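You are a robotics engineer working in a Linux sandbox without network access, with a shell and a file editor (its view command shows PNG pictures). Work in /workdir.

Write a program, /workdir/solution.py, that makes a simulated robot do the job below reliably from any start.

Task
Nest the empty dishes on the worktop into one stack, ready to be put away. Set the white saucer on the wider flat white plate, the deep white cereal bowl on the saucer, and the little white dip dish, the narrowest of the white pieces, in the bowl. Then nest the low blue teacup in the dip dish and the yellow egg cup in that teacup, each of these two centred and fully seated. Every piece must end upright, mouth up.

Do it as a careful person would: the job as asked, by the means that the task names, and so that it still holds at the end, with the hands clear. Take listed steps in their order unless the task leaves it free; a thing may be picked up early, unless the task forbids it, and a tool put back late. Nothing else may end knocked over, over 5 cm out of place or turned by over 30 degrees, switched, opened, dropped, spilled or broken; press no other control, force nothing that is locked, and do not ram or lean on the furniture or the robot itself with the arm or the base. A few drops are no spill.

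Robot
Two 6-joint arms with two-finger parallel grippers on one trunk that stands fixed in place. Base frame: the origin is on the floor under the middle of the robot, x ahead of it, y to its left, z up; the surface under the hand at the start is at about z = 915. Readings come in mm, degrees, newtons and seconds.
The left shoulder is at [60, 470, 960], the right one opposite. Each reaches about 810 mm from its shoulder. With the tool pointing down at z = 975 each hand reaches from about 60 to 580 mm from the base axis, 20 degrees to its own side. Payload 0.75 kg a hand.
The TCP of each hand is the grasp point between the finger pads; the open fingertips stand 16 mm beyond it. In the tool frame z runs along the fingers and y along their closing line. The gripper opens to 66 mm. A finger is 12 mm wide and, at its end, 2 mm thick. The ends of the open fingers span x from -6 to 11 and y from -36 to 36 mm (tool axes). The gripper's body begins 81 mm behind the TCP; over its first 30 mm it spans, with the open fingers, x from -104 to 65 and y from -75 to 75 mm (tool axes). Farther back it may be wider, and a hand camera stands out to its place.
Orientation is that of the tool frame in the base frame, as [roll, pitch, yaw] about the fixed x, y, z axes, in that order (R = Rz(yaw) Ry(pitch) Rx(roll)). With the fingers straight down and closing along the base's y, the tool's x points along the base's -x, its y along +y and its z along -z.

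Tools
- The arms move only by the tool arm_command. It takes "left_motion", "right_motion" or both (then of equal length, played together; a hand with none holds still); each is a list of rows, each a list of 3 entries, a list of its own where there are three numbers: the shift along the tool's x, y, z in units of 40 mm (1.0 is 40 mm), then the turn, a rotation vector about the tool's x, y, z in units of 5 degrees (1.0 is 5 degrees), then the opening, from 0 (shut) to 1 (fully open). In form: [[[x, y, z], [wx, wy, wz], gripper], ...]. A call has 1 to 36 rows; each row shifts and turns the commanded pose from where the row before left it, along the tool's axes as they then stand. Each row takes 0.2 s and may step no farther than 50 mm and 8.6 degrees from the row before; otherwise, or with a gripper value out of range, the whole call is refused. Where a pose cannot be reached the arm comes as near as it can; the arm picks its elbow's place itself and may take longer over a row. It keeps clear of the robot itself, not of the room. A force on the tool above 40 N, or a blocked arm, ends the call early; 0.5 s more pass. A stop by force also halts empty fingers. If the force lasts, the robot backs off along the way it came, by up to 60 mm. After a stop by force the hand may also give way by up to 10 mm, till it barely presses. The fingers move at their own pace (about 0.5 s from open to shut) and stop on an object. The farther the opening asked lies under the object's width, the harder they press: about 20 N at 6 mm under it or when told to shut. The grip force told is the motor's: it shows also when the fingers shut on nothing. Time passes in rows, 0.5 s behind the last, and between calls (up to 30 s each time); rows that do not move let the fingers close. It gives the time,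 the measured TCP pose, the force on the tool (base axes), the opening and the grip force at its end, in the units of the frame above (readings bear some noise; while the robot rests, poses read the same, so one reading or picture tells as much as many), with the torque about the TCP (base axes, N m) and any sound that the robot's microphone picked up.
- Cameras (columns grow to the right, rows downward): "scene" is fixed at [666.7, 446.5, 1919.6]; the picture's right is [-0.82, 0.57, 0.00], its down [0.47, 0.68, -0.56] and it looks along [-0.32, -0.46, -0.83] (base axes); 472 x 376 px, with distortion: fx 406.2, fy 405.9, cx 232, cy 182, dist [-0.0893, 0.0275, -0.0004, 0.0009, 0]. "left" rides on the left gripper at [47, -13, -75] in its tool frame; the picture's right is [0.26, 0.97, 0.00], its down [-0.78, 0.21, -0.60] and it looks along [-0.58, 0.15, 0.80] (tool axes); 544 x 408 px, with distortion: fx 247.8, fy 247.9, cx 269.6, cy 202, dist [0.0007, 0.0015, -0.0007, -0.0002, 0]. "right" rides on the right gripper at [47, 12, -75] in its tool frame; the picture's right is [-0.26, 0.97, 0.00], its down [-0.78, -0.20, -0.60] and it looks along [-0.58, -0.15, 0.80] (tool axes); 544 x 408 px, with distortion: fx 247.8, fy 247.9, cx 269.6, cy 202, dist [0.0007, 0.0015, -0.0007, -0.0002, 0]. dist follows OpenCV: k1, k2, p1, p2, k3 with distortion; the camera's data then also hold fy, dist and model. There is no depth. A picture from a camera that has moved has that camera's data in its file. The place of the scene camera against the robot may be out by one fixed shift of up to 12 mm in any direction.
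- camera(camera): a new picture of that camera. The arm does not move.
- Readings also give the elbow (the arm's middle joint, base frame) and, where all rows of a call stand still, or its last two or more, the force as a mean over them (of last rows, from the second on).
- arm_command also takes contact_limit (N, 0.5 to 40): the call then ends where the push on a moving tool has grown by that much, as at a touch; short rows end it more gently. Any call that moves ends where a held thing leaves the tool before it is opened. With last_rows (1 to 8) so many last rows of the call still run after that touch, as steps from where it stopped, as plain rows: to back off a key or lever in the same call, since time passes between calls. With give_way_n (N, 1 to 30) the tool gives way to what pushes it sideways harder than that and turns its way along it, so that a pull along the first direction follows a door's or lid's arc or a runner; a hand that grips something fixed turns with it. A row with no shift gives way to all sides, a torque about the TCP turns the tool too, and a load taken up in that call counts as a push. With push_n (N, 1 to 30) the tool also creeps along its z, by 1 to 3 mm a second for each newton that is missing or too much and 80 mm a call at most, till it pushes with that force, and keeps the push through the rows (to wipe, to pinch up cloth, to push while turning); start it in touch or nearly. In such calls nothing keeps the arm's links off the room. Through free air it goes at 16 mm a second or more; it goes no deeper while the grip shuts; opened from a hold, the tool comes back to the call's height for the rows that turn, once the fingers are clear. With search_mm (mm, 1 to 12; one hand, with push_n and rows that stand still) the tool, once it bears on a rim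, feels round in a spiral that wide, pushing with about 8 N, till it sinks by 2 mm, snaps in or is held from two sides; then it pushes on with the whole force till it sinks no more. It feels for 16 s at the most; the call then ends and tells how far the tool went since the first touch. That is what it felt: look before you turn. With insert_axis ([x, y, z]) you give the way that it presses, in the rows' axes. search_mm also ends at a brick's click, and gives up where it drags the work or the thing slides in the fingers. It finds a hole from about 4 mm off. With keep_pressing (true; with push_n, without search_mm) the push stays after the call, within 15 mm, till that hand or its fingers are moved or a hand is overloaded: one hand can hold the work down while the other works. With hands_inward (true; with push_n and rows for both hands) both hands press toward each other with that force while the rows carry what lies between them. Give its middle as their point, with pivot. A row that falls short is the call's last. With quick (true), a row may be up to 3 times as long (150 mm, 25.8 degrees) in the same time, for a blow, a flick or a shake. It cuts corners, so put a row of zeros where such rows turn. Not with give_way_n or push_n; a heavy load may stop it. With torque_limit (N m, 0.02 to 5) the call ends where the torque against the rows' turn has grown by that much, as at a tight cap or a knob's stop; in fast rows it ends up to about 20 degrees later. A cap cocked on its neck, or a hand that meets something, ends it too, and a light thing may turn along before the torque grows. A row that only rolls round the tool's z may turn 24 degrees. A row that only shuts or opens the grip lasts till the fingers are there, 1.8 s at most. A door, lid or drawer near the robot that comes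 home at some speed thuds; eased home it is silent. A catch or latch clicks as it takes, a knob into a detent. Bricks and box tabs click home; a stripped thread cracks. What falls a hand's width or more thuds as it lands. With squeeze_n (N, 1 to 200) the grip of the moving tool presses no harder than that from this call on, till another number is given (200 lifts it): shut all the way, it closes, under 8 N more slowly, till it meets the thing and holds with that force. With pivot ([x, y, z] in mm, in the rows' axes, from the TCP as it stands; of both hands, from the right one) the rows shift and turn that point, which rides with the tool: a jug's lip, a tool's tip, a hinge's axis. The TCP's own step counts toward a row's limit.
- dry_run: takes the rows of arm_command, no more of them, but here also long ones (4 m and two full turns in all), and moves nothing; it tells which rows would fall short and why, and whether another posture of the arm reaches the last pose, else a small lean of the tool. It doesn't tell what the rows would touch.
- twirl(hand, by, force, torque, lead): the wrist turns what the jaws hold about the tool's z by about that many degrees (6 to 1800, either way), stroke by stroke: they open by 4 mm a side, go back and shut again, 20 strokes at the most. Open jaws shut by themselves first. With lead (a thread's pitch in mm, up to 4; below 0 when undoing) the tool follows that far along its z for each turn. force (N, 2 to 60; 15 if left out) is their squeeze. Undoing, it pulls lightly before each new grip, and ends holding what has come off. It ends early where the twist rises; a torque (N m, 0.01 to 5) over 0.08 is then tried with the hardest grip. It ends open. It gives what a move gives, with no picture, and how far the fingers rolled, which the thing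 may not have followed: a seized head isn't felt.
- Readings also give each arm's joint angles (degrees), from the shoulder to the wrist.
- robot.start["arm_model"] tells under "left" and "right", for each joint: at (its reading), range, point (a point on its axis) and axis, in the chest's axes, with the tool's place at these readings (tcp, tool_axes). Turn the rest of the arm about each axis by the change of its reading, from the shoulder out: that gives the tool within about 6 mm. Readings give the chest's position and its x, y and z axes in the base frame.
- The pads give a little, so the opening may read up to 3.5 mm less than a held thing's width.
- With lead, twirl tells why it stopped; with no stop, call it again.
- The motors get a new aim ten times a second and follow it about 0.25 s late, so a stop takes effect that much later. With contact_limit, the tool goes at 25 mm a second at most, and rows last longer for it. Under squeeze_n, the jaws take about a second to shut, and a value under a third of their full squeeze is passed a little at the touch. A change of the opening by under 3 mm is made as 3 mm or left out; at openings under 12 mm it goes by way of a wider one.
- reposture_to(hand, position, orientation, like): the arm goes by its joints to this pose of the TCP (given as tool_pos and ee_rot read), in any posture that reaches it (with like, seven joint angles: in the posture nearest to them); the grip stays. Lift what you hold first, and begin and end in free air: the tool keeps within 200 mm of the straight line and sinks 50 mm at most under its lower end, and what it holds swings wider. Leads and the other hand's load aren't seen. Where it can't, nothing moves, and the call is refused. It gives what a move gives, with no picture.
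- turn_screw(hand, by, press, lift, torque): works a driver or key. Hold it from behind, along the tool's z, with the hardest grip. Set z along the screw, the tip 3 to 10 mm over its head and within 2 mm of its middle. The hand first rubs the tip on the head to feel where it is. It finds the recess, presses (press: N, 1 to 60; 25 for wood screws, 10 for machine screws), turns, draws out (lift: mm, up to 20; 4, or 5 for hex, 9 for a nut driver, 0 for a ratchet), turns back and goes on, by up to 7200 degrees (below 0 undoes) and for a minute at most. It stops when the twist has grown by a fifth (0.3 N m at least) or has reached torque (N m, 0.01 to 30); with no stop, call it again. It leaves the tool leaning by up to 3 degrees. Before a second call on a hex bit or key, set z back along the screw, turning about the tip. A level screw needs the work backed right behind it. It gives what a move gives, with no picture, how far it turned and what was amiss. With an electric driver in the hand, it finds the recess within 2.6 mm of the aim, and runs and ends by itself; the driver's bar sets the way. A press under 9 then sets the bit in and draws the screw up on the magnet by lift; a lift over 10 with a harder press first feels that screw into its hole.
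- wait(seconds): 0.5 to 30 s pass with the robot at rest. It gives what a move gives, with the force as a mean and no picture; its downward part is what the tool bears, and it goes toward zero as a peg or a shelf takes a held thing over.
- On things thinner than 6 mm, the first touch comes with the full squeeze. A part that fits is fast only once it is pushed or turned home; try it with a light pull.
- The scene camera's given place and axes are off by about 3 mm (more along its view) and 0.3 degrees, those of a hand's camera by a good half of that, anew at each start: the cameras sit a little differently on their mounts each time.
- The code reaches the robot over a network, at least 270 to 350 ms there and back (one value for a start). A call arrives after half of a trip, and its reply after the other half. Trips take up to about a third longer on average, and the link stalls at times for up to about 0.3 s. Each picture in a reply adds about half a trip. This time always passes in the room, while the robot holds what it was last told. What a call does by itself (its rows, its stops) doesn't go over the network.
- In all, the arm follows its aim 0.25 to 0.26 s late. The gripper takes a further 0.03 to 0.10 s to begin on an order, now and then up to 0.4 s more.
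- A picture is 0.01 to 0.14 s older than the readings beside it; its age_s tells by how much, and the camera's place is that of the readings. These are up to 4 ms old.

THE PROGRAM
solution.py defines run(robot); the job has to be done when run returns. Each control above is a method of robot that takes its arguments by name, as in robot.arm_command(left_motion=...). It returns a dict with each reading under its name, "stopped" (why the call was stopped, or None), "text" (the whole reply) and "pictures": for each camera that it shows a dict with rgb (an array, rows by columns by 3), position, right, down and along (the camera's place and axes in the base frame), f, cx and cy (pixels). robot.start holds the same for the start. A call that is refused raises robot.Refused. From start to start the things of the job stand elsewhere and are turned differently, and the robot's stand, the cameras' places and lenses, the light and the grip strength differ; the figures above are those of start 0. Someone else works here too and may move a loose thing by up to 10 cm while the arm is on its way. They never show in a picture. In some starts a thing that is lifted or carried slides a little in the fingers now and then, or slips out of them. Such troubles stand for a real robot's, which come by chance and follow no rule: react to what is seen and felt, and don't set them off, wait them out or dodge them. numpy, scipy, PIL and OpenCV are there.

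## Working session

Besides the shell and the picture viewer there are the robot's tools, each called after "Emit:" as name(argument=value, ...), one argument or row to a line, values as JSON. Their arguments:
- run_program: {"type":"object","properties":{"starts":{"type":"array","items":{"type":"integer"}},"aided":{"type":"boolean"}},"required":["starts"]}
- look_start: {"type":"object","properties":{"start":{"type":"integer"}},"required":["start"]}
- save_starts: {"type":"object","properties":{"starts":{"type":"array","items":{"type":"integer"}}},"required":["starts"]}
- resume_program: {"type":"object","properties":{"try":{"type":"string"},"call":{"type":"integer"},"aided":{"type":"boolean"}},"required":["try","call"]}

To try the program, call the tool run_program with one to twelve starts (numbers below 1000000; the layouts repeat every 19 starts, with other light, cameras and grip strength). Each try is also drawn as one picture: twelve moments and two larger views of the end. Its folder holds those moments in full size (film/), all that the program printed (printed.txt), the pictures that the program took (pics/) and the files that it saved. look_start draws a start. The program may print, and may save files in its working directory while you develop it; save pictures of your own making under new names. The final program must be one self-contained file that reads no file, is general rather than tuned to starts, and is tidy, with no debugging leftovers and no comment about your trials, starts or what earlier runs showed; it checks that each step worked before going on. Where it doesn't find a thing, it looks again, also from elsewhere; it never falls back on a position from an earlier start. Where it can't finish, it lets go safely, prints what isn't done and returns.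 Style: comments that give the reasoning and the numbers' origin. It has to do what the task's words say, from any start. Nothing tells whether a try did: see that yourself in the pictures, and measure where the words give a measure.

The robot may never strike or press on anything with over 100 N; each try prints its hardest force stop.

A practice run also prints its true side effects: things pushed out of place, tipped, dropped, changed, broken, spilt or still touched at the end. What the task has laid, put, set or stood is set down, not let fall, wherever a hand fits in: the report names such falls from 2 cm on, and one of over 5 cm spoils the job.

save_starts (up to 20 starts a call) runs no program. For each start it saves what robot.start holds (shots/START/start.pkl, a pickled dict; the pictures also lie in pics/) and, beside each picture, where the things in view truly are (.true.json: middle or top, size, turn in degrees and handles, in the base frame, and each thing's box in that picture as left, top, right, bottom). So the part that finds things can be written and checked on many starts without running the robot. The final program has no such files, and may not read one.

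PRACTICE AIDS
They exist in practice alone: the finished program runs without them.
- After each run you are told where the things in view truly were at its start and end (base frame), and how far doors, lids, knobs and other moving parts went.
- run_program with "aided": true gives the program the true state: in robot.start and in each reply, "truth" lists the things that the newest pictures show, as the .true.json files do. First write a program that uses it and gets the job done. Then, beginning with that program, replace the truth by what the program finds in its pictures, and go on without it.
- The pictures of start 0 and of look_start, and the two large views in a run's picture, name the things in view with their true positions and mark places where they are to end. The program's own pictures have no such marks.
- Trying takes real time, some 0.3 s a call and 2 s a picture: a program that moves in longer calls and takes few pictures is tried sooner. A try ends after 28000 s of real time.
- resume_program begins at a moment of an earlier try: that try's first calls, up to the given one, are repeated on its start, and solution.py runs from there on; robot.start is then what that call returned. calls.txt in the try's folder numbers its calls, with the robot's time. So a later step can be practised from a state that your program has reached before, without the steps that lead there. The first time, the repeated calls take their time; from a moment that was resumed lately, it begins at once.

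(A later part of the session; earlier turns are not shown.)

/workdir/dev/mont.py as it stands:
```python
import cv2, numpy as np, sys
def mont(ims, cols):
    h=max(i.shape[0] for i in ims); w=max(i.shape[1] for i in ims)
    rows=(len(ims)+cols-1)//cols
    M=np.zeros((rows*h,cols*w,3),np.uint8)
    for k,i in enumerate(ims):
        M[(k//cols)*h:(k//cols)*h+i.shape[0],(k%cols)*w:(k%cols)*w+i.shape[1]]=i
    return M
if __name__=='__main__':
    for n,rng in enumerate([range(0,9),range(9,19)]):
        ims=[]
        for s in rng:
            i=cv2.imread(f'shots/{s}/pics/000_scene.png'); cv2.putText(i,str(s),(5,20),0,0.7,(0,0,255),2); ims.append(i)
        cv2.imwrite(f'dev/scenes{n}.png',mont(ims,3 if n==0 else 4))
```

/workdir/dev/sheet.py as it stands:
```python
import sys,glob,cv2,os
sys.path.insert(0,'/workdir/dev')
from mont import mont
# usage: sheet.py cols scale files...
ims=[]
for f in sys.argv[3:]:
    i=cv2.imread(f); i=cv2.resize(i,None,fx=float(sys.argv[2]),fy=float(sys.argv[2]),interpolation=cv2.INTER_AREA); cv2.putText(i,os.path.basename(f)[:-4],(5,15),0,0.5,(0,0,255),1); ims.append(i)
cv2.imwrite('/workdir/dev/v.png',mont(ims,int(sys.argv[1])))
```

Emit:
run_program(
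  starts=[115,117,113,119,120,121,122,123,124,125,126,127],
  aided=true,
)

```text
start 115: the program ran to its end; ended at 556 s after 253 calls; force stops 0; side effects: none; picture: runs/028_start115/film.png
truly, at the start (base frame, mm): saucer middle [345.0, 379.0, 925.0], turned 3.0 degrees; side plate middle [321.0, 39.0, 925.0], turned -5.0 degrees; cereal bowl middle [409.0, -341.0, 949.0], turned 22.0 degrees; dip dish middle [490.0, -172.0, 930.0], turned -104.0 degrees; teacup middle [501.0, 328.0, 946.0], turned -73.0 degrees; egg cup middle [664.0, -84.0, 946.0], turned -176.0 degrees; blue dish cloth middle [566.0, -636.0, 919.0], its own corners [[584.0, -639.0, 917.0], [485.0, -705.0, 919.0], [631.0, -693.0, 916.0], [623.0, -548.0, 918.0]], 73% lying open; kettle switch middle [678.0, -344.0, 953.0], turned to 0.0 degrees (shut 0.0, open 14.0)
truly, at the end (base frame, mm): saucer middle [325.0, 40.0, 931.0], turned -19.0 degrees; side plate middle [321.0, 39.0, 925.0], turned -5.0 degrees; cereal bowl middle [326.0, 42.0, 961.0], turned 70.0 degrees; dip dish middle [324.0, 45.0, 950.0], turned -70.0 degrees; teacup middle [324.0, 37.0, 976.0], turned -94.0 degrees; egg cup middle [325.0, 50.0, 983.0], turned 167.0 degrees; dish brush middle [530.0, 680.0, 935.0], turned 88.0 degrees; blue dish cloth middle [566.0, -636.0, 919.0], its own corners [[584.0, -639.0, 917.0], [485.0, -705.0, 919.0], [631.0, -693.0, 916.0], [623.0, -548.0, 918.0]], 73% lying open
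truly, parts that move: kettle switch turns from 0 (shut) to 14 (open) degrees: 0 at the start, 0 to 0 on the way, 0 at the end; kettle lid turns from 0 (shut) to 82 (open) degrees: -0 at the start, -0 to -0 on the way, -0 at the end; spray bottle trigger turns from 0 (shut) to 20 (open) degrees: -0 at the start, -0 to -0 on the way, -0 at the end; top drawer slides from 0 (shut) to 575 (open) mm: 0 at the start, 0 to 0 on the way, 0 at the end; second drawer slides from 0 (shut) to 575 (open) mm: 0 at the start, 0 to 0 on the way, 0 at the end; left base cupboard door turns from 0 (shut) to 108 (open) degrees: 0 at the start, 0 to 0 on the way, 0 at the end
All six dishes are nested.

start 117: the program ran to its end; ended at 584 s after 251 calls; force stops 0; side effects: none; picture: runs/028_start117/film.png
truly, at the start (base frame, mm): saucer middle [472.0, 218.0, 925.0], turned -97.0 degrees; side plate middle [470.0, 11.0, 925.0], turned -174.0 degrees; cereal bowl middle [401.0, -270.0, 949.0], turned 176.0 degrees; dip dish middle [598.0, -242.0, 930.0], turned 121.0 degrees; teacup middle [582.0, 373.0, 946.0], turned -176.0 degrees; egg cup middle [727.0, -163.0, 946.0], turned -116.0 degrees
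truly, at the end (base frame, mm): saucer middle [470.0, 12.0, 931.0], turned -106.0 degrees; side plate middle [470.0, 12.0, 925.0], turned -174.0 degrees; cereal bowl middle [471.0, 13.0, 961.0], turned 177.0 degrees; dip dish middle [470.0, 17.0, 950.0], turned 152.0 degrees; teacup middle [462.0, 19.0, 977.0], turned 159.0 degrees; egg cup middle [474.0, 16.0, 983.0], turned -152.0 degrees
truly, parts that move: kettle lid turns from 0 (shut) to 82 (open) degrees: -0 at the start, -0 to -0 on the way, -0 at the end; kettle switch turns from 0 (shut) to 14 (open) degrees: 0 at the start, 0 to 0 on the way, 0 at the end; spray bottle trigger turns from 0 (shut) to 20 (open) degrees: -0 at the start, -0 to -0 on the way, -0 at the end
All six dishes are nested.

start 113: the program ran to its end; ended at 623 s after 244 calls; force stops 0; side effects: none; picture: runs/028_start113/film.png
truly, at the start (base frame, mm): saucer middle [287.0, 715.0, 925.0], turned 153.0 degrees; side plate middle [373.0, 362.0, 925.0], turned -107.0 degrees; cereal bowl middle [306.0, 68.0, 949.0], turned -52.0 degrees; dip dish middle [531.0, 85.0, 930.0], turned 100.0 degrees; teacup middle [521.0, 648.0, 946.0], turned 36.0 degrees; egg cup middle [634.0, 278.0, 946.0], turned 130.0 degrees; ice cube tray middle [540.0, -520.0, 931.0], turned -88.0 degrees; blue dish cloth middle [566.0, -286.0, 919.0], its own corners [[584.0, -289.0, 917.0], [485.0, -355.0, 919.0], [631.0, -343.0, 916.0], [623.0, -198.0, 918.0]], 73% lying open; teaspoon middle [655.0, -530.0, 922.0], turned -80.0 degrees
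truly, at the end (base frame, mm): saucer middle [376.0, 363.0, 931.0], turned 111.0 degrees; side plate middle [373.0, 362.0, 925.0], turned -107.0 degrees; cereal bowl middle [379.0, 370.0, 961.0], turned -29.0 degrees; dip dish middle [380.0, 374.0, 950.0], turned 115.0 degrees; teacup middle [388.0, 372.0, 977.0], turned -4.0 degrees; egg cup middle [375.0, 374.0, 983.0], turned 129.0 degrees; ice cube tray middle [540.0, -520.0, 931.0], turned -88.0 degrees; blue dish cloth middle [566.0, -286.0, 919.0], its own corners [[584.0, -289.0, 917.0], [485.0, -355.0, 919.0], [631.0, -343.0, 916.0], [623.0, -198.0, 918.0]], 73% lying open
truly, parts that move: spray bottle trigger turns from 0 (shut) to 20 (open) degrees: -0 at the start, -0 to -0 on the way, -0 at the end; kettle switch turns from 0 (shut) to 14 (open) degrees: 0 at the start, 0 to 0 on the way, 0 at the end; kettle lid turns from 0 (shut) to 82 (open) degrees: -0 at the start, -0 to -0 on the way, -0 at the end; top drawer slides from 0 (shut) to 575 (open) mm: 0 at the start, 0 to 0 on the way, 0 at the end; left base cupboard door turns from 0 (shut) to 108 (open) degrees: 0 at the start, 0 to 0 on the way, 0 at the end; second drawer slides from 0 (shut) to 575 (open) mm: 0 at the start, 0 to 0 on the way, 0 at the end
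All six dishes are nested.

start 119: the program ran to its end; ended at 775 s after 329 calls; force stops 0; side effects: none; picture: runs/028_start119/film.png
truly, at the start (base frame, mm): saucer middle [286.0, 313.0, 925.0], turned -177.0 degrees; side plate middle [304.0, 105.0, 925.0], turned -90.0 degrees; cereal bowl middle [363.0, -138.0, 949.0], turned -15.0 degrees; dip dish middle [564.0, -50.0, 930.0], turned -72.0 degrees; teacup middle [508.0, 207.0, 946.0], turned -31.0 degrees; egg cup middle [661.0, -106.0, 946.0], turned 19.0 degrees; blue dish cloth middle [566.0, -586.0, 919.0], its own corners [[584.0, -589.0, 917.0], [485.0, -655.0, 919.0], [631.0, -643.0, 916.0], [623.0, -498.0, 918.0]], 73% lying open
truly, at the end (base frame, mm): saucer middle [309.0, 109.0, 931.0], turned -172.0 degrees; side plate middle [305.0, 108.0, 925.0], turned -88.0 degrees; cereal bowl middle [310.0, 109.0, 961.0], turned -13.0 degrees; dip dish middle [312.0, 105.0, 950.0], turned -80.0 degrees; teacup middle [319.0, 101.0, 976.0], turned -29.0 degrees; egg cup middle [308.0, 107.0, 982.0], turned 8.0 degrees; blue dish cloth middle [566.0, -586.0, 919.0], its own corners [[584.0, -589.0, 917.0], [485.0, -655.0, 919.0], [631.0, -643.0, 916.0], [623.0, -498.0, 918.0]], 73% lying open
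truly, parts that move: kettle switch turns from 0 (shut) to 14 (open) degrees: 0 at the start, 0 to 0 on the way, 0 at the end; kettle lid turns from 0 (shut) to 82 (open) degrees: -0 at the start, -0 to -0 on the way, -0 at the end; spray bottle trigger turns from 0 (shut) to 20 (open) degrees: -0 at the start, -0 to -0 on the way, -0 at the end; left base cupboard door turns from 0 (shut) to 108 (open) degrees: 0 at the start, 0 to 0 on the way, 0 at the end
The bowl does not sit well.
Setback: the stack has been shifted
The bowl does not sit well.
All six dishes are nested.

start 120: the program ran to its end; ended at 629 s after 258 calls; force stops 0; side effects: none; picture: runs/028_start120/film.png
truly, at the start (base frame, mm): saucer middle [338.0, 231.0, 925.0], turned -4.0 degrees; side plate middle [407.0, -8.0, 925.0], turned 136.0 degrees; cereal bowl middle [377.0, -322.0, 949.0], turned 137.0 degrees; dip dish middle [541.0, -315.0, 930.0], turned 92.0 degrees; teacup middle [515.0, 276.0, 946.0], turned 0.0 degrees; egg cup middle [685.0, -81.0, 946.0], turned -153.0 degrees
truly, at the end (base frame, mm): saucer middle [407.0, -7.0, 931.0], turned 28.0 degrees; side plate middle [407.0, -8.0, 925.0], turned 136.0 degrees; cereal bowl middle [411.0, -6.0, 961.0], turned 149.0 degrees; dip dish middle [412.0, -5.0, 950.0], turned 147.0 degrees; teacup middle [420.0, -10.0, 977.0], turned -44.0 degrees; egg cup middle [410.0, -1.0, 983.0], turned -171.0 degrees
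truly, parts that move: kettle switch turns from 0 (shut) to 14 (open) degrees: 0 at the start, 0 to 0 on the way, 0 at the end; kettle lid turns from 0 (shut) to 82 (open) degrees: -0 at the start, -0 to -0 on the way, -0 at the end; spray bottle trigger turns from 0 (shut) to 20 (open) degrees: -0 at the start, -0 to -0 on the way, -0 at the end; left base cupboard door turns from 0 (shut) to 108 (open) degrees: 0 at the start, 0 to 0 on the way, 0 at the end
All six dishes are nested.

start 121: the program ran to its end; ended at 568 s after 265 calls; force stops 0; side effects: none; picture: runs/028_start121/film.png
truly, at the start (base frame, mm): saucer middle [489.0, 351.0, 925.0], turned 82.0 degrees; side plate middle [416.0, -102.0, 925.0], turned -92.0 degrees; cereal bowl middle [391.0, -316.0, 949.0], turned 74.0 degrees; dip dish middle [560.0, -372.0, 930.0], turned -13.0 degrees; teacup middle [566.0, 187.0, 946.0], turned -31.0 degrees; egg cup middle [687.0, -178.0, 946.0], turned -19.0 degrees
truly, at the end (base frame, mm): saucer middle [387.0, -93.0, 931.0], turned 31.0 degrees; side plate middle [393.0, -93.0, 925.0], turned -98.0 degrees; cereal bowl middle [391.0, -92.0, 961.0], turned 75.0 degrees; dip dish middle [393.0, -96.0, 950.0], turned -8.0 degrees; teacup middle [394.0, -104.0, 976.0], turned -81.0 degrees; egg cup middle [393.0, -91.0, 983.0], turned -32.0 degrees
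truly, parts that move: kettle lid turns from 0 (shut) to 82 (open) degrees: -0 at the start, -0 to -0 on the way, -0 at the end; kettle switch turns from 0 (shut) to 14 (open) degrees: 0 at the start, 0 to 0 on the way, 0 at the end; spray bottle trigger turns from 0 (shut) to 20 (open) degrees: -0 at the start, -0 to -0 on the way, -0 at the end
Setback: the saucer is not where it was
All six dishes are nested.

start 122: the program ran to its end; ended at 642 s after 277 calls; force stops 0; side effects: none; picture: runs/028_start122/film.png
truly, at the start (base frame, mm): saucer middle [381.0, 340.0, 925.0], turned -98.0 degrees; side plate middle [480.0, -80.0, 925.0], turned -90.0 degrees; cereal bowl middle [373.0, -407.0, 949.0], turned -83.0 degrees; dip dish middle [624.0, -369.0, 930.0], turned 88.0 degrees; teacup middle [585.0, 110.0, 946.0], turned -84.0 degrees; egg cup middle [541.0, -224.0, 946.0], turned -1.0 degrees
truly, at the end (base frame, mm): saucer middle [481.0, -72.0, 931.0], turned -107.0 degrees; side plate middle [478.0, -71.0, 925.0], turned -87.0 degrees; cereal bowl middle [481.0, -78.0, 961.0], turned -77.0 degrees; dip dish middle [479.0, -74.0, 950.0], turned 131.0 degrees; teacup middle [476.0, -82.0, 977.0], turned -112.0 degrees; egg cup middle [481.0, -70.0, 983.0], turned -3.0 degrees; dish brush middle [580.0, 580.0, 935.0], turned 88.0 degrees
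truly, parts that move: top drawer slides from 0 (shut) to 575 (open) mm: 0 at the start, 0 to 0 on the way, 0 at the end; kettle switch turns from 0 (shut) to 14 (open) degrees: 0 at the start, 0 to 0 on the way, 0 at the end; kettle lid turns from 0 (shut) to 82 (open) degrees: -0 at the start, -0 to -0 on the way, -0 at the end; second drawer slides from 0 (shut) to 575 (open) mm: 0 at the start, 0 to 0 on the way, 0 at the end; left base cupboard door turns from 0 (shut) to 108 (open) degrees: 0 at the start, 0 to 0 on the way, 0 at the end; spray bottle trigger turns from 0 (shut) to 20 (open) degrees: -0 at the start, -0 to -0 on the way, -0 at the end
Setback: the fingers do not get down on the teacup
All six dishes are nested.

start 123: the program ran to its end; ended at 640 s after 263 calls; force stops 0; side effects: none; picture: runs/028_start123/film.png
truly, at the start (base frame, mm): saucer middle [326.0, 157.0, 925.0], turned -6.0 degrees; side plate middle [480.0, -180.0, 925.0], turned -90.0 degrees; cereal bowl middle [400.0, -392.0, 949.0], turned 15.0 degrees; dip dish middle [604.0, -377.0, 930.0], turned -13.0 degrees; teacup middle [560.0, 16.0, 946.0], turned 142.0 degrees; egg cup middle [771.0, -242.0, 946.0], turned 21.0 degrees; dish brush middle [580.0, 480.0, 935.0], turned 88.0 degrees
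truly, at the end (base frame, mm): saucer middle [467.0, -181.0, 931.0], turned -37.0 degrees; side plate middle [470.0, -182.0, 925.0], turned -90.0 degrees; cereal bowl middle [468.0, -180.0, 961.0], turned 20.0 degrees; dip dish middle [468.0, -181.0, 950.0], turned -20.0 degrees; teacup middle [461.0, -178.0, 976.0], turned 159.0 degrees; egg cup middle [473.0, -183.0, 982.0], turned 43.0 degrees; dish brush middle [580.0, 480.0, 935.0], turned 88.0 degrees
truly, parts that move: kettle switch turns from 0 (shut) to 14 (open) degrees: 0 at the start, 0 to 0 on the way, 0 at the end; kettle lid turns from 0 (shut) to 82 (open) degrees: -0 at the start, -0 to -0 on the way, -0 at the end; spray bottle trigger turns from 0 (shut) to 20 (open) degrees: -0 at the start, -0 to -0 on the way, -0 at the end; top drawer slides from 0 (shut) to 575 (open) mm: 0 at the start, 0 to 0 on the way, 0 at the end
All six dishes are nested.

start 124: the program ran to its end; ended at 504 s after 224 calls; force stops 0; side effects: none; picture: runs/028_start124/film.png
truly, at the start (base frame, mm): saucer middle [297.0, 235.0, 925.0], turned 43.0 degrees; side plate middle [358.0, -91.0, 925.0], turned 73.0 degrees; cereal bowl middle [339.0, -372.0, 949.0], turned 79.0 degrees; dip dish middle [524.0, -287.0, 930.0], turned 139.0 degrees; teacup middle [472.0, 153.0, 946.0], turned -99.0 degrees; egg cup middle [652.0, -301.0, 946.0], turned 163.0 degrees; dish brush middle [530.0, 530.0, 935.0], turned 88.0 degrees
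truly, at the end (base frame, mm): saucer middle [362.0, -88.0, 931.0], turned 35.0 degrees; side plate middle [360.0, -88.0, 925.0], turned 76.0 degrees; cereal bowl middle [364.0, -87.0, 961.0], turned 82.0 degrees; dip dish middle [362.0, -83.0, 950.0], turned 137.0 degrees; teacup middle [358.0, -90.0, 977.0], turned -129.0 degrees; egg cup middle [366.0, -80.0, 983.0], turned -179.0 degrees
truly, parts that move: kettle switch turns from 0 (shut) to 14 (open) degrees: 0 at the start, 0 to 0 on the way, 0 at the end; kettle lid turns from 0 (shut) to 82 (open) degrees: -0 at the start, -0 to -0 on the way, -0 at the end; spray bottle trigger turns from 0 (shut) to 20 (open) degrees: -0 at the start, -0 to -0 on the way, -0 at the end; top drawer slides from 0 (shut) to 575 (open) mm: 0 at the start, 0 to 0 on the way, 0 at the end; second drawer slides from 0 (shut) to 575 (open) mm: 0 at the start, 0 to 0 on the way, 0 at the end; left base cupboard door turns from 0 (shut) to 108 (open) degrees: 0 at the start, 0 to 0 on the way, 0 at the end
All six dishes are nested.

start 125: the program ran to its end; ended at 602 s after 247 calls; force stops 0; side effects: none; picture: runs/028_start125/film.png
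truly, at the start (base frame, mm): saucer middle [321.0, 223.0, 925.0], turned 4.0 degrees; side plate middle [420.0, -58.0, 925.0], turned -1.0 degrees; cereal bowl middle [324.0, -408.0, 949.0], turned -158.0 degrees; dip dish middle [576.0, -309.0, 930.0], turned 103.0 degrees; teacup middle [494.0, 276.0, 946.0], turned -158.0 degrees; egg cup middle [614.0, -157.0, 946.0], turned 26.0 degrees; dish brush middle [530.0, 630.0, 935.0], turned 88.0 degrees
truly, at the end (base frame, mm): saucer middle [421.0, -57.0, 931.0], turned 6.0 degrees; side plate middle [420.0, -58.0, 925.0], turned -1.0 degrees; cereal bowl middle [419.0, -60.0, 961.0], turned -140.0 degrees; dip dish middle [418.0, -56.0, 950.0], turned 158.0 degrees; teacup middle [411.0, -52.0, 976.0], turned 159.0 degrees; egg cup middle [423.0, -57.0, 982.0], turned 28.0 degrees; dish brush middle [530.0, 630.0, 935.0], turned 88.0 degrees
truly, parts that move: kettle switch turns from 0 (shut) to 14 (open) degrees: 0 at the start, 0 to 0 on the way, 0 at the end; kettle lid turns from 0 (shut) to 82 (open) degrees: -0 at the start, -0 to -0 on the way, -0 at the end; spray bottle trigger turns from 0 (shut) to 20 (open) degrees: -0 at the start, -0 to -0 on the way, -0 at the end
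Setback: the egg cup is not where it was
All six dishes are nested.

start 126: the program ran to its end; ended at 613 s after 262 calls; force stops 0; side effects: none; picture: runs/028_start126/film.png
truly, at the start (base frame, mm): saucer middle [530.0, 224.0, 925.0], turned 39.0 degrees; side plate middle [530.0, -130.0, 925.0], turned -90.0 degrees; cereal bowl middle [401.0, -328.0, 949.0], turned 95.0 degrees; dip dish middle [654.0, -334.0, 930.0], turned -174.0 degrees; teacup middle [604.0, 45.0, 946.0], turned -16.0 degrees; egg cup middle [730.0, -209.0, 946.0], turned -62.0 degrees; dish brush middle [630.0, 530.0, 935.0], turned 88.0 degrees
truly, at the end (base frame, mm): saucer middle [522.0, -122.0, 931.0], turned -10.0 degrees; side plate middle [522.0, -123.0, 925.0], turned -91.0 degrees; cereal bowl middle [522.0, -125.0, 961.0], turned 104.0 degrees; dip dish middle [523.0, -123.0, 950.0], turned -136.0 degrees; teacup middle [531.0, -121.0, 976.0], turned 14.0 degrees; egg cup middle [519.0, -125.0, 983.0], turned -43.0 degrees
truly, parts that move: kettle switch turns from 0 (shut) to 14 (open) degrees: 0 at the start, 0 to 0 on the way, 0 at the end; kettle lid turns from 0 (shut) to 82 (open) degrees: -0 at the start, -0 to -0 on the way, -0 at the end; spray bottle trigger turns from 0 (shut) to 20 (open) degrees: -0 at the start, -0 to -0 on the way, -0 at the end
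All six dishes are nested.

start 127: the program ran to its end; ended at 797 s after 352 calls; force stops 0; side effects: none; picture: runs/028_start127/film.png
truly, at the start (base frame, mm): saucer middle [273.0, 283.0, 925.0], turned -95.0 degrees; side plate middle [352.0, 55.0, 925.0], turned -2.0 degrees; cereal bowl middle [346.0, -208.0, 949.0], turned -76.0 degrees; dip dish middle [547.0, -148.0, 930.0], turned 48.0 degrees; teacup middle [497.0, 262.0, 946.0], turned 172.0 degrees; egg cup middle [537.0, 47.0, 946.0], turned 107.0 degrees
truly, at the end (base frame, mm): saucer middle [347.0, 91.0, 943.0], turned -90.0 degrees; side plate middle [351.0, 80.0, 925.0], turned 3.0 degrees; cereal bowl middle [385.0, 48.0, 962.0], turned -78.0 degrees; dip dish middle [383.0, 52.0, 951.0], turned 88.0 degrees; teacup middle [380.0, 59.0, 977.0], turned 116.0 degrees; egg cup middle [386.0, 47.0, 983.0], turned 97.0 degrees; blue dish cloth middle [566.0, -586.0, 919.0], its own corners [[584.0, -589.0, 917.0], [485.0, -655.0, 919.0], [630.0, -643.0, 916.0], [623.0, -498.0, 918.0]], 73% lying open
truly, parts that move: kettle switch turns from 0 (shut) to 14 (open) degrees: 0 at the start, 0 to 0 on the way, 0 at the end; kettle lid turns from 0 (shut) to 82 (open) degrees: -0 at the start, -0 to -0 on the way, -0 at the end; left base cupboard door turns from 0 (shut) to 108 (open) degrees: 0 at the start, 0 to 0 on the way, 0 at the end; spray bottle trigger turns from 0 (shut) to 20 (open) degrees: -0 at the start, -0 to -0 on the way, -0 at the end
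Setback: the teacup does not show over the stack
Setback: the teacup is not where it was
Setback: the fingers do not get down on the egg cup
All six dishes are nested.
Pushed off centre on the way: saucer
```

```bash
cd /workdir; sed -E 's/ +/ /g' runs/028_start127/trace.txt | cut -c1-190 | sed -n '/PLAN.*saucer/,$p' | head -130
```

```text
PLAN 27 saucer left pitch 0 side 1 bearings 100 100 cost 0.8 None handle 170
 29 pick sau 0.91/0.6 t0.0 est[277. 279.4] true[273. 283. 925.]t0
 31 pick sau 0.99/0.6 t0.0 est[271.5 277.4] true[273. 283. 925.]t0
 36 shut w 5.9 [274. 281. 926.]t2
 37 lifted w 2.4 [271. 288. 964.]t21
 41 exam sau 0.94/0.6 0.94/0.9 t21.6 rel[-3.2 -0.5 56.6] err[ 0.8 -0.5 1.6] T21
 43 exam sau 0.95/0.6 0.91/0.9 t22.1 rel[-3.6 -1.5 56.5] err[-0.6 -0.5 1.5] T21
 43 BOTH sau 0.95/0.6 0.92/0.9 t22.4 rel[-3.3 -1.1 56.7] err[-0.3 -0.1 1.7] T21
 47 watch sau 0.90/0.6 0.87/0.9 t22.7 rel[-3. 7.2 38. ] err[-0. 0.2 2. ] T22
 51 watch sau 0.89/0.6 0.93/0.9 t22.3 rel[ 0.3 6.7 42. ] err[-0.7 -0.3 2. ] T21
 54 watch sau 0.86/0.6 0.91/0.9 t22.6 rel[-1.8 6.8 24.2] err[ 0.2 -0.2 2.2] T21
 56 seat w 4.9 pla[352. 55. 925.]t0 sau[354. 50. 931.]t0
 58 open w 14.6 pla[352. 55. 927.]t2 sau[355. 51. 933.]t2
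 59 out pla[354. 67. 925.]t0 sau[357. 64. 931.]t0
 62 exam sau 0.53/0.9 1.12/0.9 t2.9 rel[-2.8 4.3 4.7] err[-1.8 -8.7 -1.3] T0
 65 exam sau 0.81/0.8 1.05/1.0 t1.6 rel[-0.6 13. 4.6] err[ 0.4 0. -1.4] T0
 65 BOTH sau 0.73/0.8 0.76/0.9 t1.7 rel[-2.2 9.1 8.2] err[-1.2 -3.9 2.2] T0
STACK 0.67 | [351. 80. 925.]t0 [350. 93. 931.]t0
PLAN 67 bowl right pitch -24 side -1 bearings 280 280 cost 0.9 None handle 170
 69 pick bow 1.12/0.5 t0.0 est[ 337.6 -207.8] true[ 346. -208. 949.]t0
 71 pick bow 1.02/0.4 t0.0 est[ 340.3 -206.6] true[ 346. -208. 949.]t0
 77 shut w 10.5 [ 345. -203. 949.]t0
 78 lifted w 10.3 [ 345. -203. 973.]t1
 83 exam bow 0.00/0.0 0.00/0.0 0.74/0.9 t4.3 rel[-42.7 49.1 72.1] err[-42.7 49.1 -4.9] T0
 86 exam bow 0.15/0.6 0.18/0.5 1.21/0.7 t1.0 rel[-39.1 48.4 71.1] err[-39.1 48.4 -4.9] T0
 86 BOTH bow 0.16/0.3 0.18/0.3 1.16/0.8 t1.1 rel[-39.2 46.8 69.6] err[-39.2 46.8 -6.4] T0
 89 watch bow 0.22/0.7 0.20/0.5 1.04/0.8 t0.5 rel[ 0.8 -0.8 55. ] err[-39.2 46.2 -6. ] T1
 89 watch bow 0.22/0.7 0.20/0.5 1.05/0.8 t0.5 rel[ 1.1 -0.3 55.7] err[-38.9 46.7 -5.3] T1
 93 watch bow 0.24/0.6 0.20/0.4 1.07/0.8 t0.8 rel[ 0.9 1.2 38.5] err[-38.1 46.2 -6.5] T1
 94 seat w 10.3 pla[351. 80. 925.]t0 sau[352. 91. 936.]t9 bow[390. 47. 970.]t2
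 96 open w 32.1 pla[351. 80. 925.]t0 sau[353. 89. 940.]t19 bow[391. 46. 964.]t3
 97 out pla[351. 80. 925.]t0 sau[353. 89. 940.]t19 bow[391. 46. 964.]t3
 101 exam bow 0.23/0.5 0.17/0.3 1.13/1.0 t1.9 rel[-1.5 1.8 29.6] err[-39.5 44.8 5.6] T3
 104 exam bow 0.08/0.5 0.15/0.3 1.04/0.9 t2.7 rel[-1.4 3.5 30.6] err[-39.4 46.5 6.6] T3
 104 BOTH bow 0.15/0.5 0.15/0.3 1.08/0.9 t2.3 rel[-2.6 4.4 30.3] err[-40.6 47.4 6.3] T3
STACK 0.67 0.44 | [351. 80. 925.]t0 [353. 89. 940.]t19 [391. 46. 964.]t3
 106 glance30 bow 0.57 0.86/0.9 est[376.2 17.9] true[391. 46. 964.]t3
PLAN 106 dip dish right pitch -24 side 1 bearings 150 180 cost 3.1 None handle 170
 108 pick dip 1.05/1.0 t0.0 est[ 540.5 -149.4] true[ 547. -148. 930.]t0
 111 pick dip 0.90/0.9 t0.0 est[ 545.2 -155. ] true[ 547. -148. 930.]t0
 115 shut w 8.4 [ 545. -147. 930.]t1
 116 lifted w 7.0 [ 548. -145. 958.]t12
 121 exam dip 0.24/0.6 0.24/0.3 1.12/0.8 1.02/0.9 t11.5 rel[-9.2 17.5 82.4] err[1.8 0.5 2.4] T9
 123 exam dip 0.21/0.6 0.22/0.4 1.19/0.8 0.94/0.8 t9.3 rel[-9.6 23.8 82.3] err[1.4 5.8 3.3] T9
 123 BOTH dip 0.22/0.6 0.22/0.4 1.16/0.8 0.93/0.8 t10.4 rel[-8.2 17.3 78.7] err[ 2.8 -0.7 -0.3] T9
 127 watch dip 0.24/0.6 0.23/0.4 1.14/0.8 1.00/0.8 t13.0 rel[ 3.1 -2.6 61.2] err[ 3.1 1.4 -0.8] T10
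 131 watch dip 0.24/0.6 0.25/0.4 1.14/0.8 0.98/0.8 t13.1 rel[ 3.1 2.8 58. ] err[ 3.1 1.8 -1. ] T10
 135 watch dip 0.22/0.6 0.27/0.4 1.15/0.8 0.99/0.8 t12.9 rel[ 3.5 -0.2 60.4] err[ 3.5 1.8 -1.6] T10
 139 watch dip 0.18/0.6 0.27/0.4 1.16/0.8 0.92/0.7 t12.8 rel[ 1.6 -2. 21.5] err[ 2.6 1. -1.5] T10
 143 watch dip 0.21/0.6 0.25/0.4 1.16/0.8 0.87/0.7 t12.7 rel[ 2.8 -1.1 22.4] err[ 2.8 0.9 -1.6] T10
 147 watch dip 0.18/0.6 0.25/0.4 1.14/0.8 1.08/0.7 t12.2 rel[ 3.6 -0.3 2. ] err[ 1.6 0.7 -2. ] T9
 148 seat w 2.4 sau[353. 89. 940.]t19 bow[391. 46. 964.]t3 dip[393. 47. 965.]t10
 150 open w 15.7 sau[354. 88. 941.]t21 bow[390. 46. 964.]t3 dip[390. 46. 953.]t3
 151 out sau[354. 88. 941.]t21 bow[390. 46. 964.]t3 dip[390. 46. 953.]t3
 154 exam dip 0.24/0.5 0.20/0.2 1.17/0.9 1.13/0.8 t1.6 rel[ 0.2 -1.1 -12.9] err[ 0.2 -1.1 -1.9] T3
 157 exam dip 0.07/0.4 0.15/0.2 1.12/0.8 1.17/0.7 t0.7 rel[ -0.7 0.3 -12.6] err[-0.7 0.3 -1.6] T3
 157 BOTH dip 0.14/0.4 0.17/0.2 1.14/0.9 1.11/0.7 t1.5 rel[ -0.9 -0.3 -11.7] err[-0.9 -0.3 -0.7] T3
STACK 0.67 0.64 0.19 | [351. 80. 925.]t0 [354. 88. 941.]t21 [390. 46. 964.]t3 [390. 46. 953.]t3
PLAN 159 teacup left pitch -24 side -1 bearings 220 200 cost 1.2 None handle 170
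 161 pick tea 1.06/1.0 t0.0 est[495.4 259.8] true[509.9 260.2 946. ]t0
 163 pick tea 1.09/0.9 t0.0 est[498.5 255.5] true[509.9 260.2 946. ]t0
 171 shut w 3.8 [508.9 259.4 946. ]t1
 172 lifted w 3.8 [507.9 260.6 972. ]t0
 173 glance30 dip 0.57 0.90/0.3 est[384.1 31.3] true[390. 46. 953.]t3
 176 exam tea 0.09/0.4 0.14/0.3 1.03/0.6 0.78/0.6 0.62/0.6 t2.7 rel[ 10.7 -10. 103.9] err[ 4.1 -3.1 0.9] T1
 178 exam tea 0.14/0.6 0.13/0.4 1.05/0.7 0.77/0.8 0.75/0.6 t3.4 rel[ 5.1 -10. 107.7] err[-1.5 -2.1 4.7] T1
 180 exam tea 0.22/0.5 0.29/0.4 1.17/0.6 0.71/0.8 0.50/0.5 t1.0 rel[ 2.6 -5. 106.1] err[-4. 2.9 4.1] T1
## 180 Setback: the teacup does not show over the stack
 192 seat w 3.5 bow[390. 46. 964.]t3 dip[390. 46. 953.]t3 tea[516. 248.3 946. ]t2
 194 open w 24.3 bow[390. 46. 964.]t3 dip[390. 46. 953.]t3 tea[517. 247.3 946. ]t0
 195 out bow[390. 46. 964.]t3 dip[390. 46. 953.]t3 tea[517. 247.3 946. ]t0
 197 exam tea 1.18/1.0 t0.0 est[496.8 244.9] true[517. 247.3 946. ]t0
 199 exam dip 0.21/0.5 0.41/0.1 1.15/0.9 1.05/0.7 t0.5 rel[ -0.4 -0.1 -11.5] err[-0.4 -0.1 -0.5] T3
STACK 0.67 0.77 0.07 | [351. 80. 925.]t0 [354. 88. 941.]t21 [390. 46. 964.]t3 [390. 46. 953.]t3
PLAN 201 teacup left pitch -24 side 1 bearings 120 70 cost 1.4 None handle 175
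 203 pick tea 0.91/0.9 t0.0 est[501.9 243.5] true[517. 247.3 946. ]t0
 205 pick tea 0.00/0.8 t0.0 est[502.2 236.3] true[480. 298.9 946. ]t0
## 205 Setback: the teacup is not where it was
 206 seat w 65.9 bow[390. 46. 964.]t3 dip[390. 46. 953.]t3 tea[480. 298.9 946. ]t0
 209 open w 65.9 bow[390. 46. 964.]t3 dip[390. 46. 953.]t3 tea[480. 298.9 946. ]t0
 210 out bow[390. 46. 964.]t3 dip[390. 46. 953.]t3 tea[480. 298.9 946. ]t0
 212 exam tea 1.16/0.9 t0.0 est[458.7 294.2] true[480. 298.9 946. ]t0
STACK 0.67 0.77 0.07 | [351. 80. 925.]t0 [354. 88. 941.]t21 [390. 46. 964.]t3 [390. 46. 953.]t3
PLAN 214 teacup left pitch -12 side -1 bearings 230 170 cost 1.2 None handle 175
 216 pick tea 1.11/1.0 t0.0 est[462.8 297.3] true[480. 298.9 946. ]t0
 218 pick tea 1.10/0.9 t0.0 est[465.3 296.3] true[480. 298.9 946. ]t0
 224 shut w 3.8 [477. 298.8 946. ]t2
 225 lifted w 3.8 [477. 298. 970.]t1
 232 exam tea 0.07/0.6 0.18/0.4 0.99/0.7 1.12/0.5 0.73/0.7 t2.2 rel[ 10.6 -4.2 110.8] err[ 8.1 -0.9 4.8] T1
 234 exam tea 0.22/0.4 0.14/0.2 1.07/0.7 0.83/0.7 0.70/0.7 t1.1 rel[ 2.7 -6.5 115. ] err[ 0.2 -3.2 10. ] T1
 236 exam tea 0.05/0.6 0.17/0.4 0.98/0.7 1.08/0.5 0.69/0.6 t0.7 rel[ 6.7 -6.8 114.6] err[ 4.2 -2.6 9.6] T1
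 236 BOTH tea 0.12/0.5 0.17/0.3 1.02/0.7 0.95/0.6 0.65/0.7 t1.6 rel[ 6.3 -5.6 112. ] err[ 3.8 -1.4 7. ] T1
 239 exam tea 0.08/0.7 0.15/0.3 0.93/0.6 0.89/0.4 0.81/0.7 t2.1 rel[ 7.4 -8.1 111. ] err[ 4.9 -3.9 6. ] T1
 239 BOTH tea 0.14/0.5 0.16/0.3 1.00/0.6 0.86/0.6 0.68/0.7 t2.5 rel[ 6.6 -1.3 107.7] err[4.1 3. 2.7] T1
 242 exam tea 0.06/0.6 0.19/0.4 0.98/0.7 1.06/0.5 0.66/0.7 t1.2 rel[ 4.5 -3.6 106.5] err[2. 0.7 1.5] T1
 244 exam tea 0.21/0.4 0.14/0.3 1.08/0.7 0.82/0.7 0.67/0.7 t1.1 rel[ 2.1 -8.8 113.7] err[-1.4 -4.5 9.7] T1
 247 watch tea 0.20/0.4 0.12/0.3 1.16/0.6 0.85/0.4 0.76/0.7 t0.1 rel[ 0.8 -1. 86.4] err[-1.7 -4.8 10.4] T1
 250 watch tea 0.19/0.4 0.16/0.3 1.13/0.6 0.88/0.4 0.70/0.6 t0.3 rel[ 1.7 -4.1 84.5] err[-1.8 -4.9 10.5] T1
 250 watch tea 0.19/0.4 0.16/0.3 1.13/0.6 0.88/0.4 0.72/0.6 t0.4 rel[ 0.9 -5.4 86. ] err[-2.6 -6.2 12. ] T1
 254 watch tea 0.24/0.4 0.13/0.2 1.17/0.6 0.85/0.4 0.73/0.6 t0.2 rel[ 0.9 -3.7 81.5] err[-2.6 -6.4 12.5] T2
 257 watch tea 0.21/0.4 0.15/0.3 1.23/0.5 1.15/0.2 0.76/0.4 t0.5 rel[ 3.8 -0.7 51.6] err[-0.7 -3.4 10.6] T1
 261 watch tea 0.21/0.4 0.15/0.3 1.20/0.5 1.12/0.2 0.79/0.4 t0.7 rel[ 2.2 -1.4 52.6] err[-1.3 -3.1 10.6] T2
 265 watch tea 0.18/0.4 0.16/0.3 0.55/0.7 0.45/0.2 0.73/0.3 t0.4 rel[ 0.5 -3.4 33.2] err[-1.8 -0. 6.2] T5
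 266 seat w 4.3 bow[392. 47. 963.]t1 dip[391. 50. 952.]t2 tea[393.3 45.6 978. ]t7
 !! 267 left hand out of reach, approached as far as the arm can: row 1 (row 1: the arm can't take that pose from this posture; short by 0.0 mm and 4.0 degrees) 12.2 65.9
 268 open w 24.0 bow[392. 48. 963.]t1 dip[391. 51. 952.]t1 tea[394.3 46.6 978. ]t5
 270 out bow[392. 48. 963.]t1 dip[391. 51. 952.]t1 tea[394.3 46.6 978. ]t5
 273 exam tea 0.20/0.5 0.67/0.1 1.12/0.8 0.78/0.1 1.15/0.8 t5.1 rel[ 2.6 -0.9 24.4] err[-0.7 3.4 -1.6] T5
 276 exam tea 0.08/0.4 0.19/0.2 1.08/0.8 0.05/0.0 1.20/0.6 t4.5 rel[ 0.9 -2.6 27. ] err[-2.4 1.8 1. ] T5
 276 BOTH tea 0.14/0.4 0.21/0.2 1.10/0.8 0.79/0.1 1.12/0.7 t5.6 rel[ 2.4 -0.7 25.1] err[-0.9 3.6 -0.9] T5
STACK 0.67 0.85 0.09 0.60 | [351. 80. 925.]t0 [354. 90. 942.]t21 [392. 48. 963.]t1 [391. 51. 952.]t1 [394.3 46.6 978. ]t5
PLAN 278 egg cup left pitch -36 side 1 bearings 60 40 cost 11.4 None handle 115
 280 pick egg 0.85/1.0 t0.0 est[528. 42.6] true[537. 47. 946.]t0
 283 pick egg 0.95/1.0 t0.0 est[529.7 37.8] true[537. 47. 946.]t0
## 296 Setback: the fingers do not get down on the egg cup
 297 seat w 65.9 dip[385. 50. 951.]t1 tea[387.9 46.4 978. ]t5 egg[537. 47. 946.]t0
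 300 open w 65.9 dip[385. 51. 951.]t2 tea[388.9 47.4 978. ]t3 egg[537. 47. 946.]t0
 302 out dip[384. 50. 951.]t1 tea[386.9 45.4 978. ]t5 egg[537. 47. 946.]t0
 304 exam egg 1.10/0.9 t0.0 est[530.9 35.1] true[537. 47. 946.]t0
STACK 0.67 0.85 0.09 0.60 | [351. 80. 925.]t0 [347. 91. 943.]t23 [385. 47. 962.]t1 [384. 50. 951.]t1 [386.9 45.4 978. ]t5
PLAN 306 egg cup left pitch -36 side -1 bearings 240 230 cost 12.5 None handle 115
 308 pick egg 1.06/1.0 t0.0 est[534.8 35.9] true[537. 47. 946.]t0
 310 pick egg 1.15/0.9 t0.0 est[531.4 35.5] true[537. 47. 946.]t0
 320 shut w 44.0 [537. 47. 946.]t0
 321 lifted w 44.0 [ 539. 46. 1030.]t2
 322 glance30 tea 0.59 0.68/0.7 est[383. 39.5] true[386.9 46.4 978. ]t5
 322 glance140 tea 0.54 0.47/0.8 est[381.6 35.8] true[386.9 46.4 978. ]t5
 327 exam egg 0.14/0.5 0.18/0.2 1.12/0.7 1.20/0.2 0.77/0.6 0.95/0.4 t1.9 rel[ 5.9 17.1 93.2] err[1.8 3.5 0.2] T0
 329 exam egg 0.08/0.7 0.18/0.4 1.14/0.6 0.59/0.1 0.74/0.5 0.81/0.4 t2.2 rel[ 5.2 17.3 93.4] err[ 2.1 3.7 -0.6] T0
 329 BOTH egg 0.10/0.6 0.18/0.3 1.13/0.7 1.20/0.1 0.76/0.6 0.88/0.4 t2.2 rel[ 5.4 16.8 93.8] err[ 2.3 3.3 -0.2] T0
```

View /workdir/runs/028_start127/film.png

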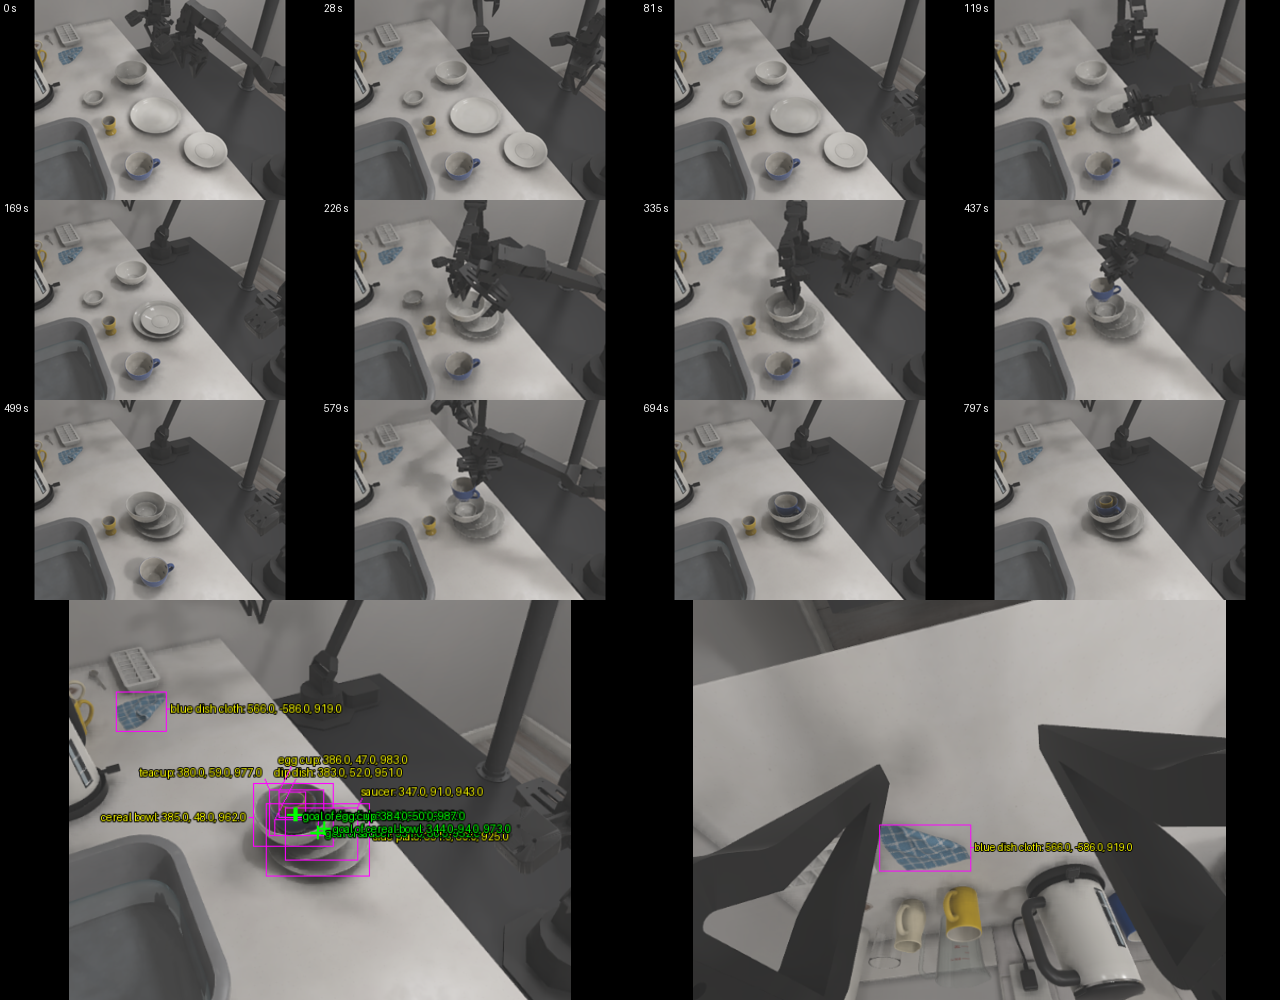

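```bash
cd /workdir; r=runs/028_start127; python3 dev/sheet.py 3 1 $r/fit054_sau.jpg $r/fit062_sau.jpg $r/fit065_sau.jpg $r/fit083_bow.jpg $r/fit086_bow.jpg $r/fit101_bow.jpg; sed -n 54,66p $r/calls.txt | tr '\n' ';'
```

```text
54 131.7 s camera;55 135.6 s arm_command;56 137.3 s arm_command;57 138.8 s arm_command;58 139.9 s arm_command;59 142.9 s arm_command;60 148.4 s arm_command;61 153.3 s arm_command;62 153.8 s camera;63 157.9 s arm_command;64 162.6 s arm_command;65 163.0 s camera;66 168.6 s arm_command;
```

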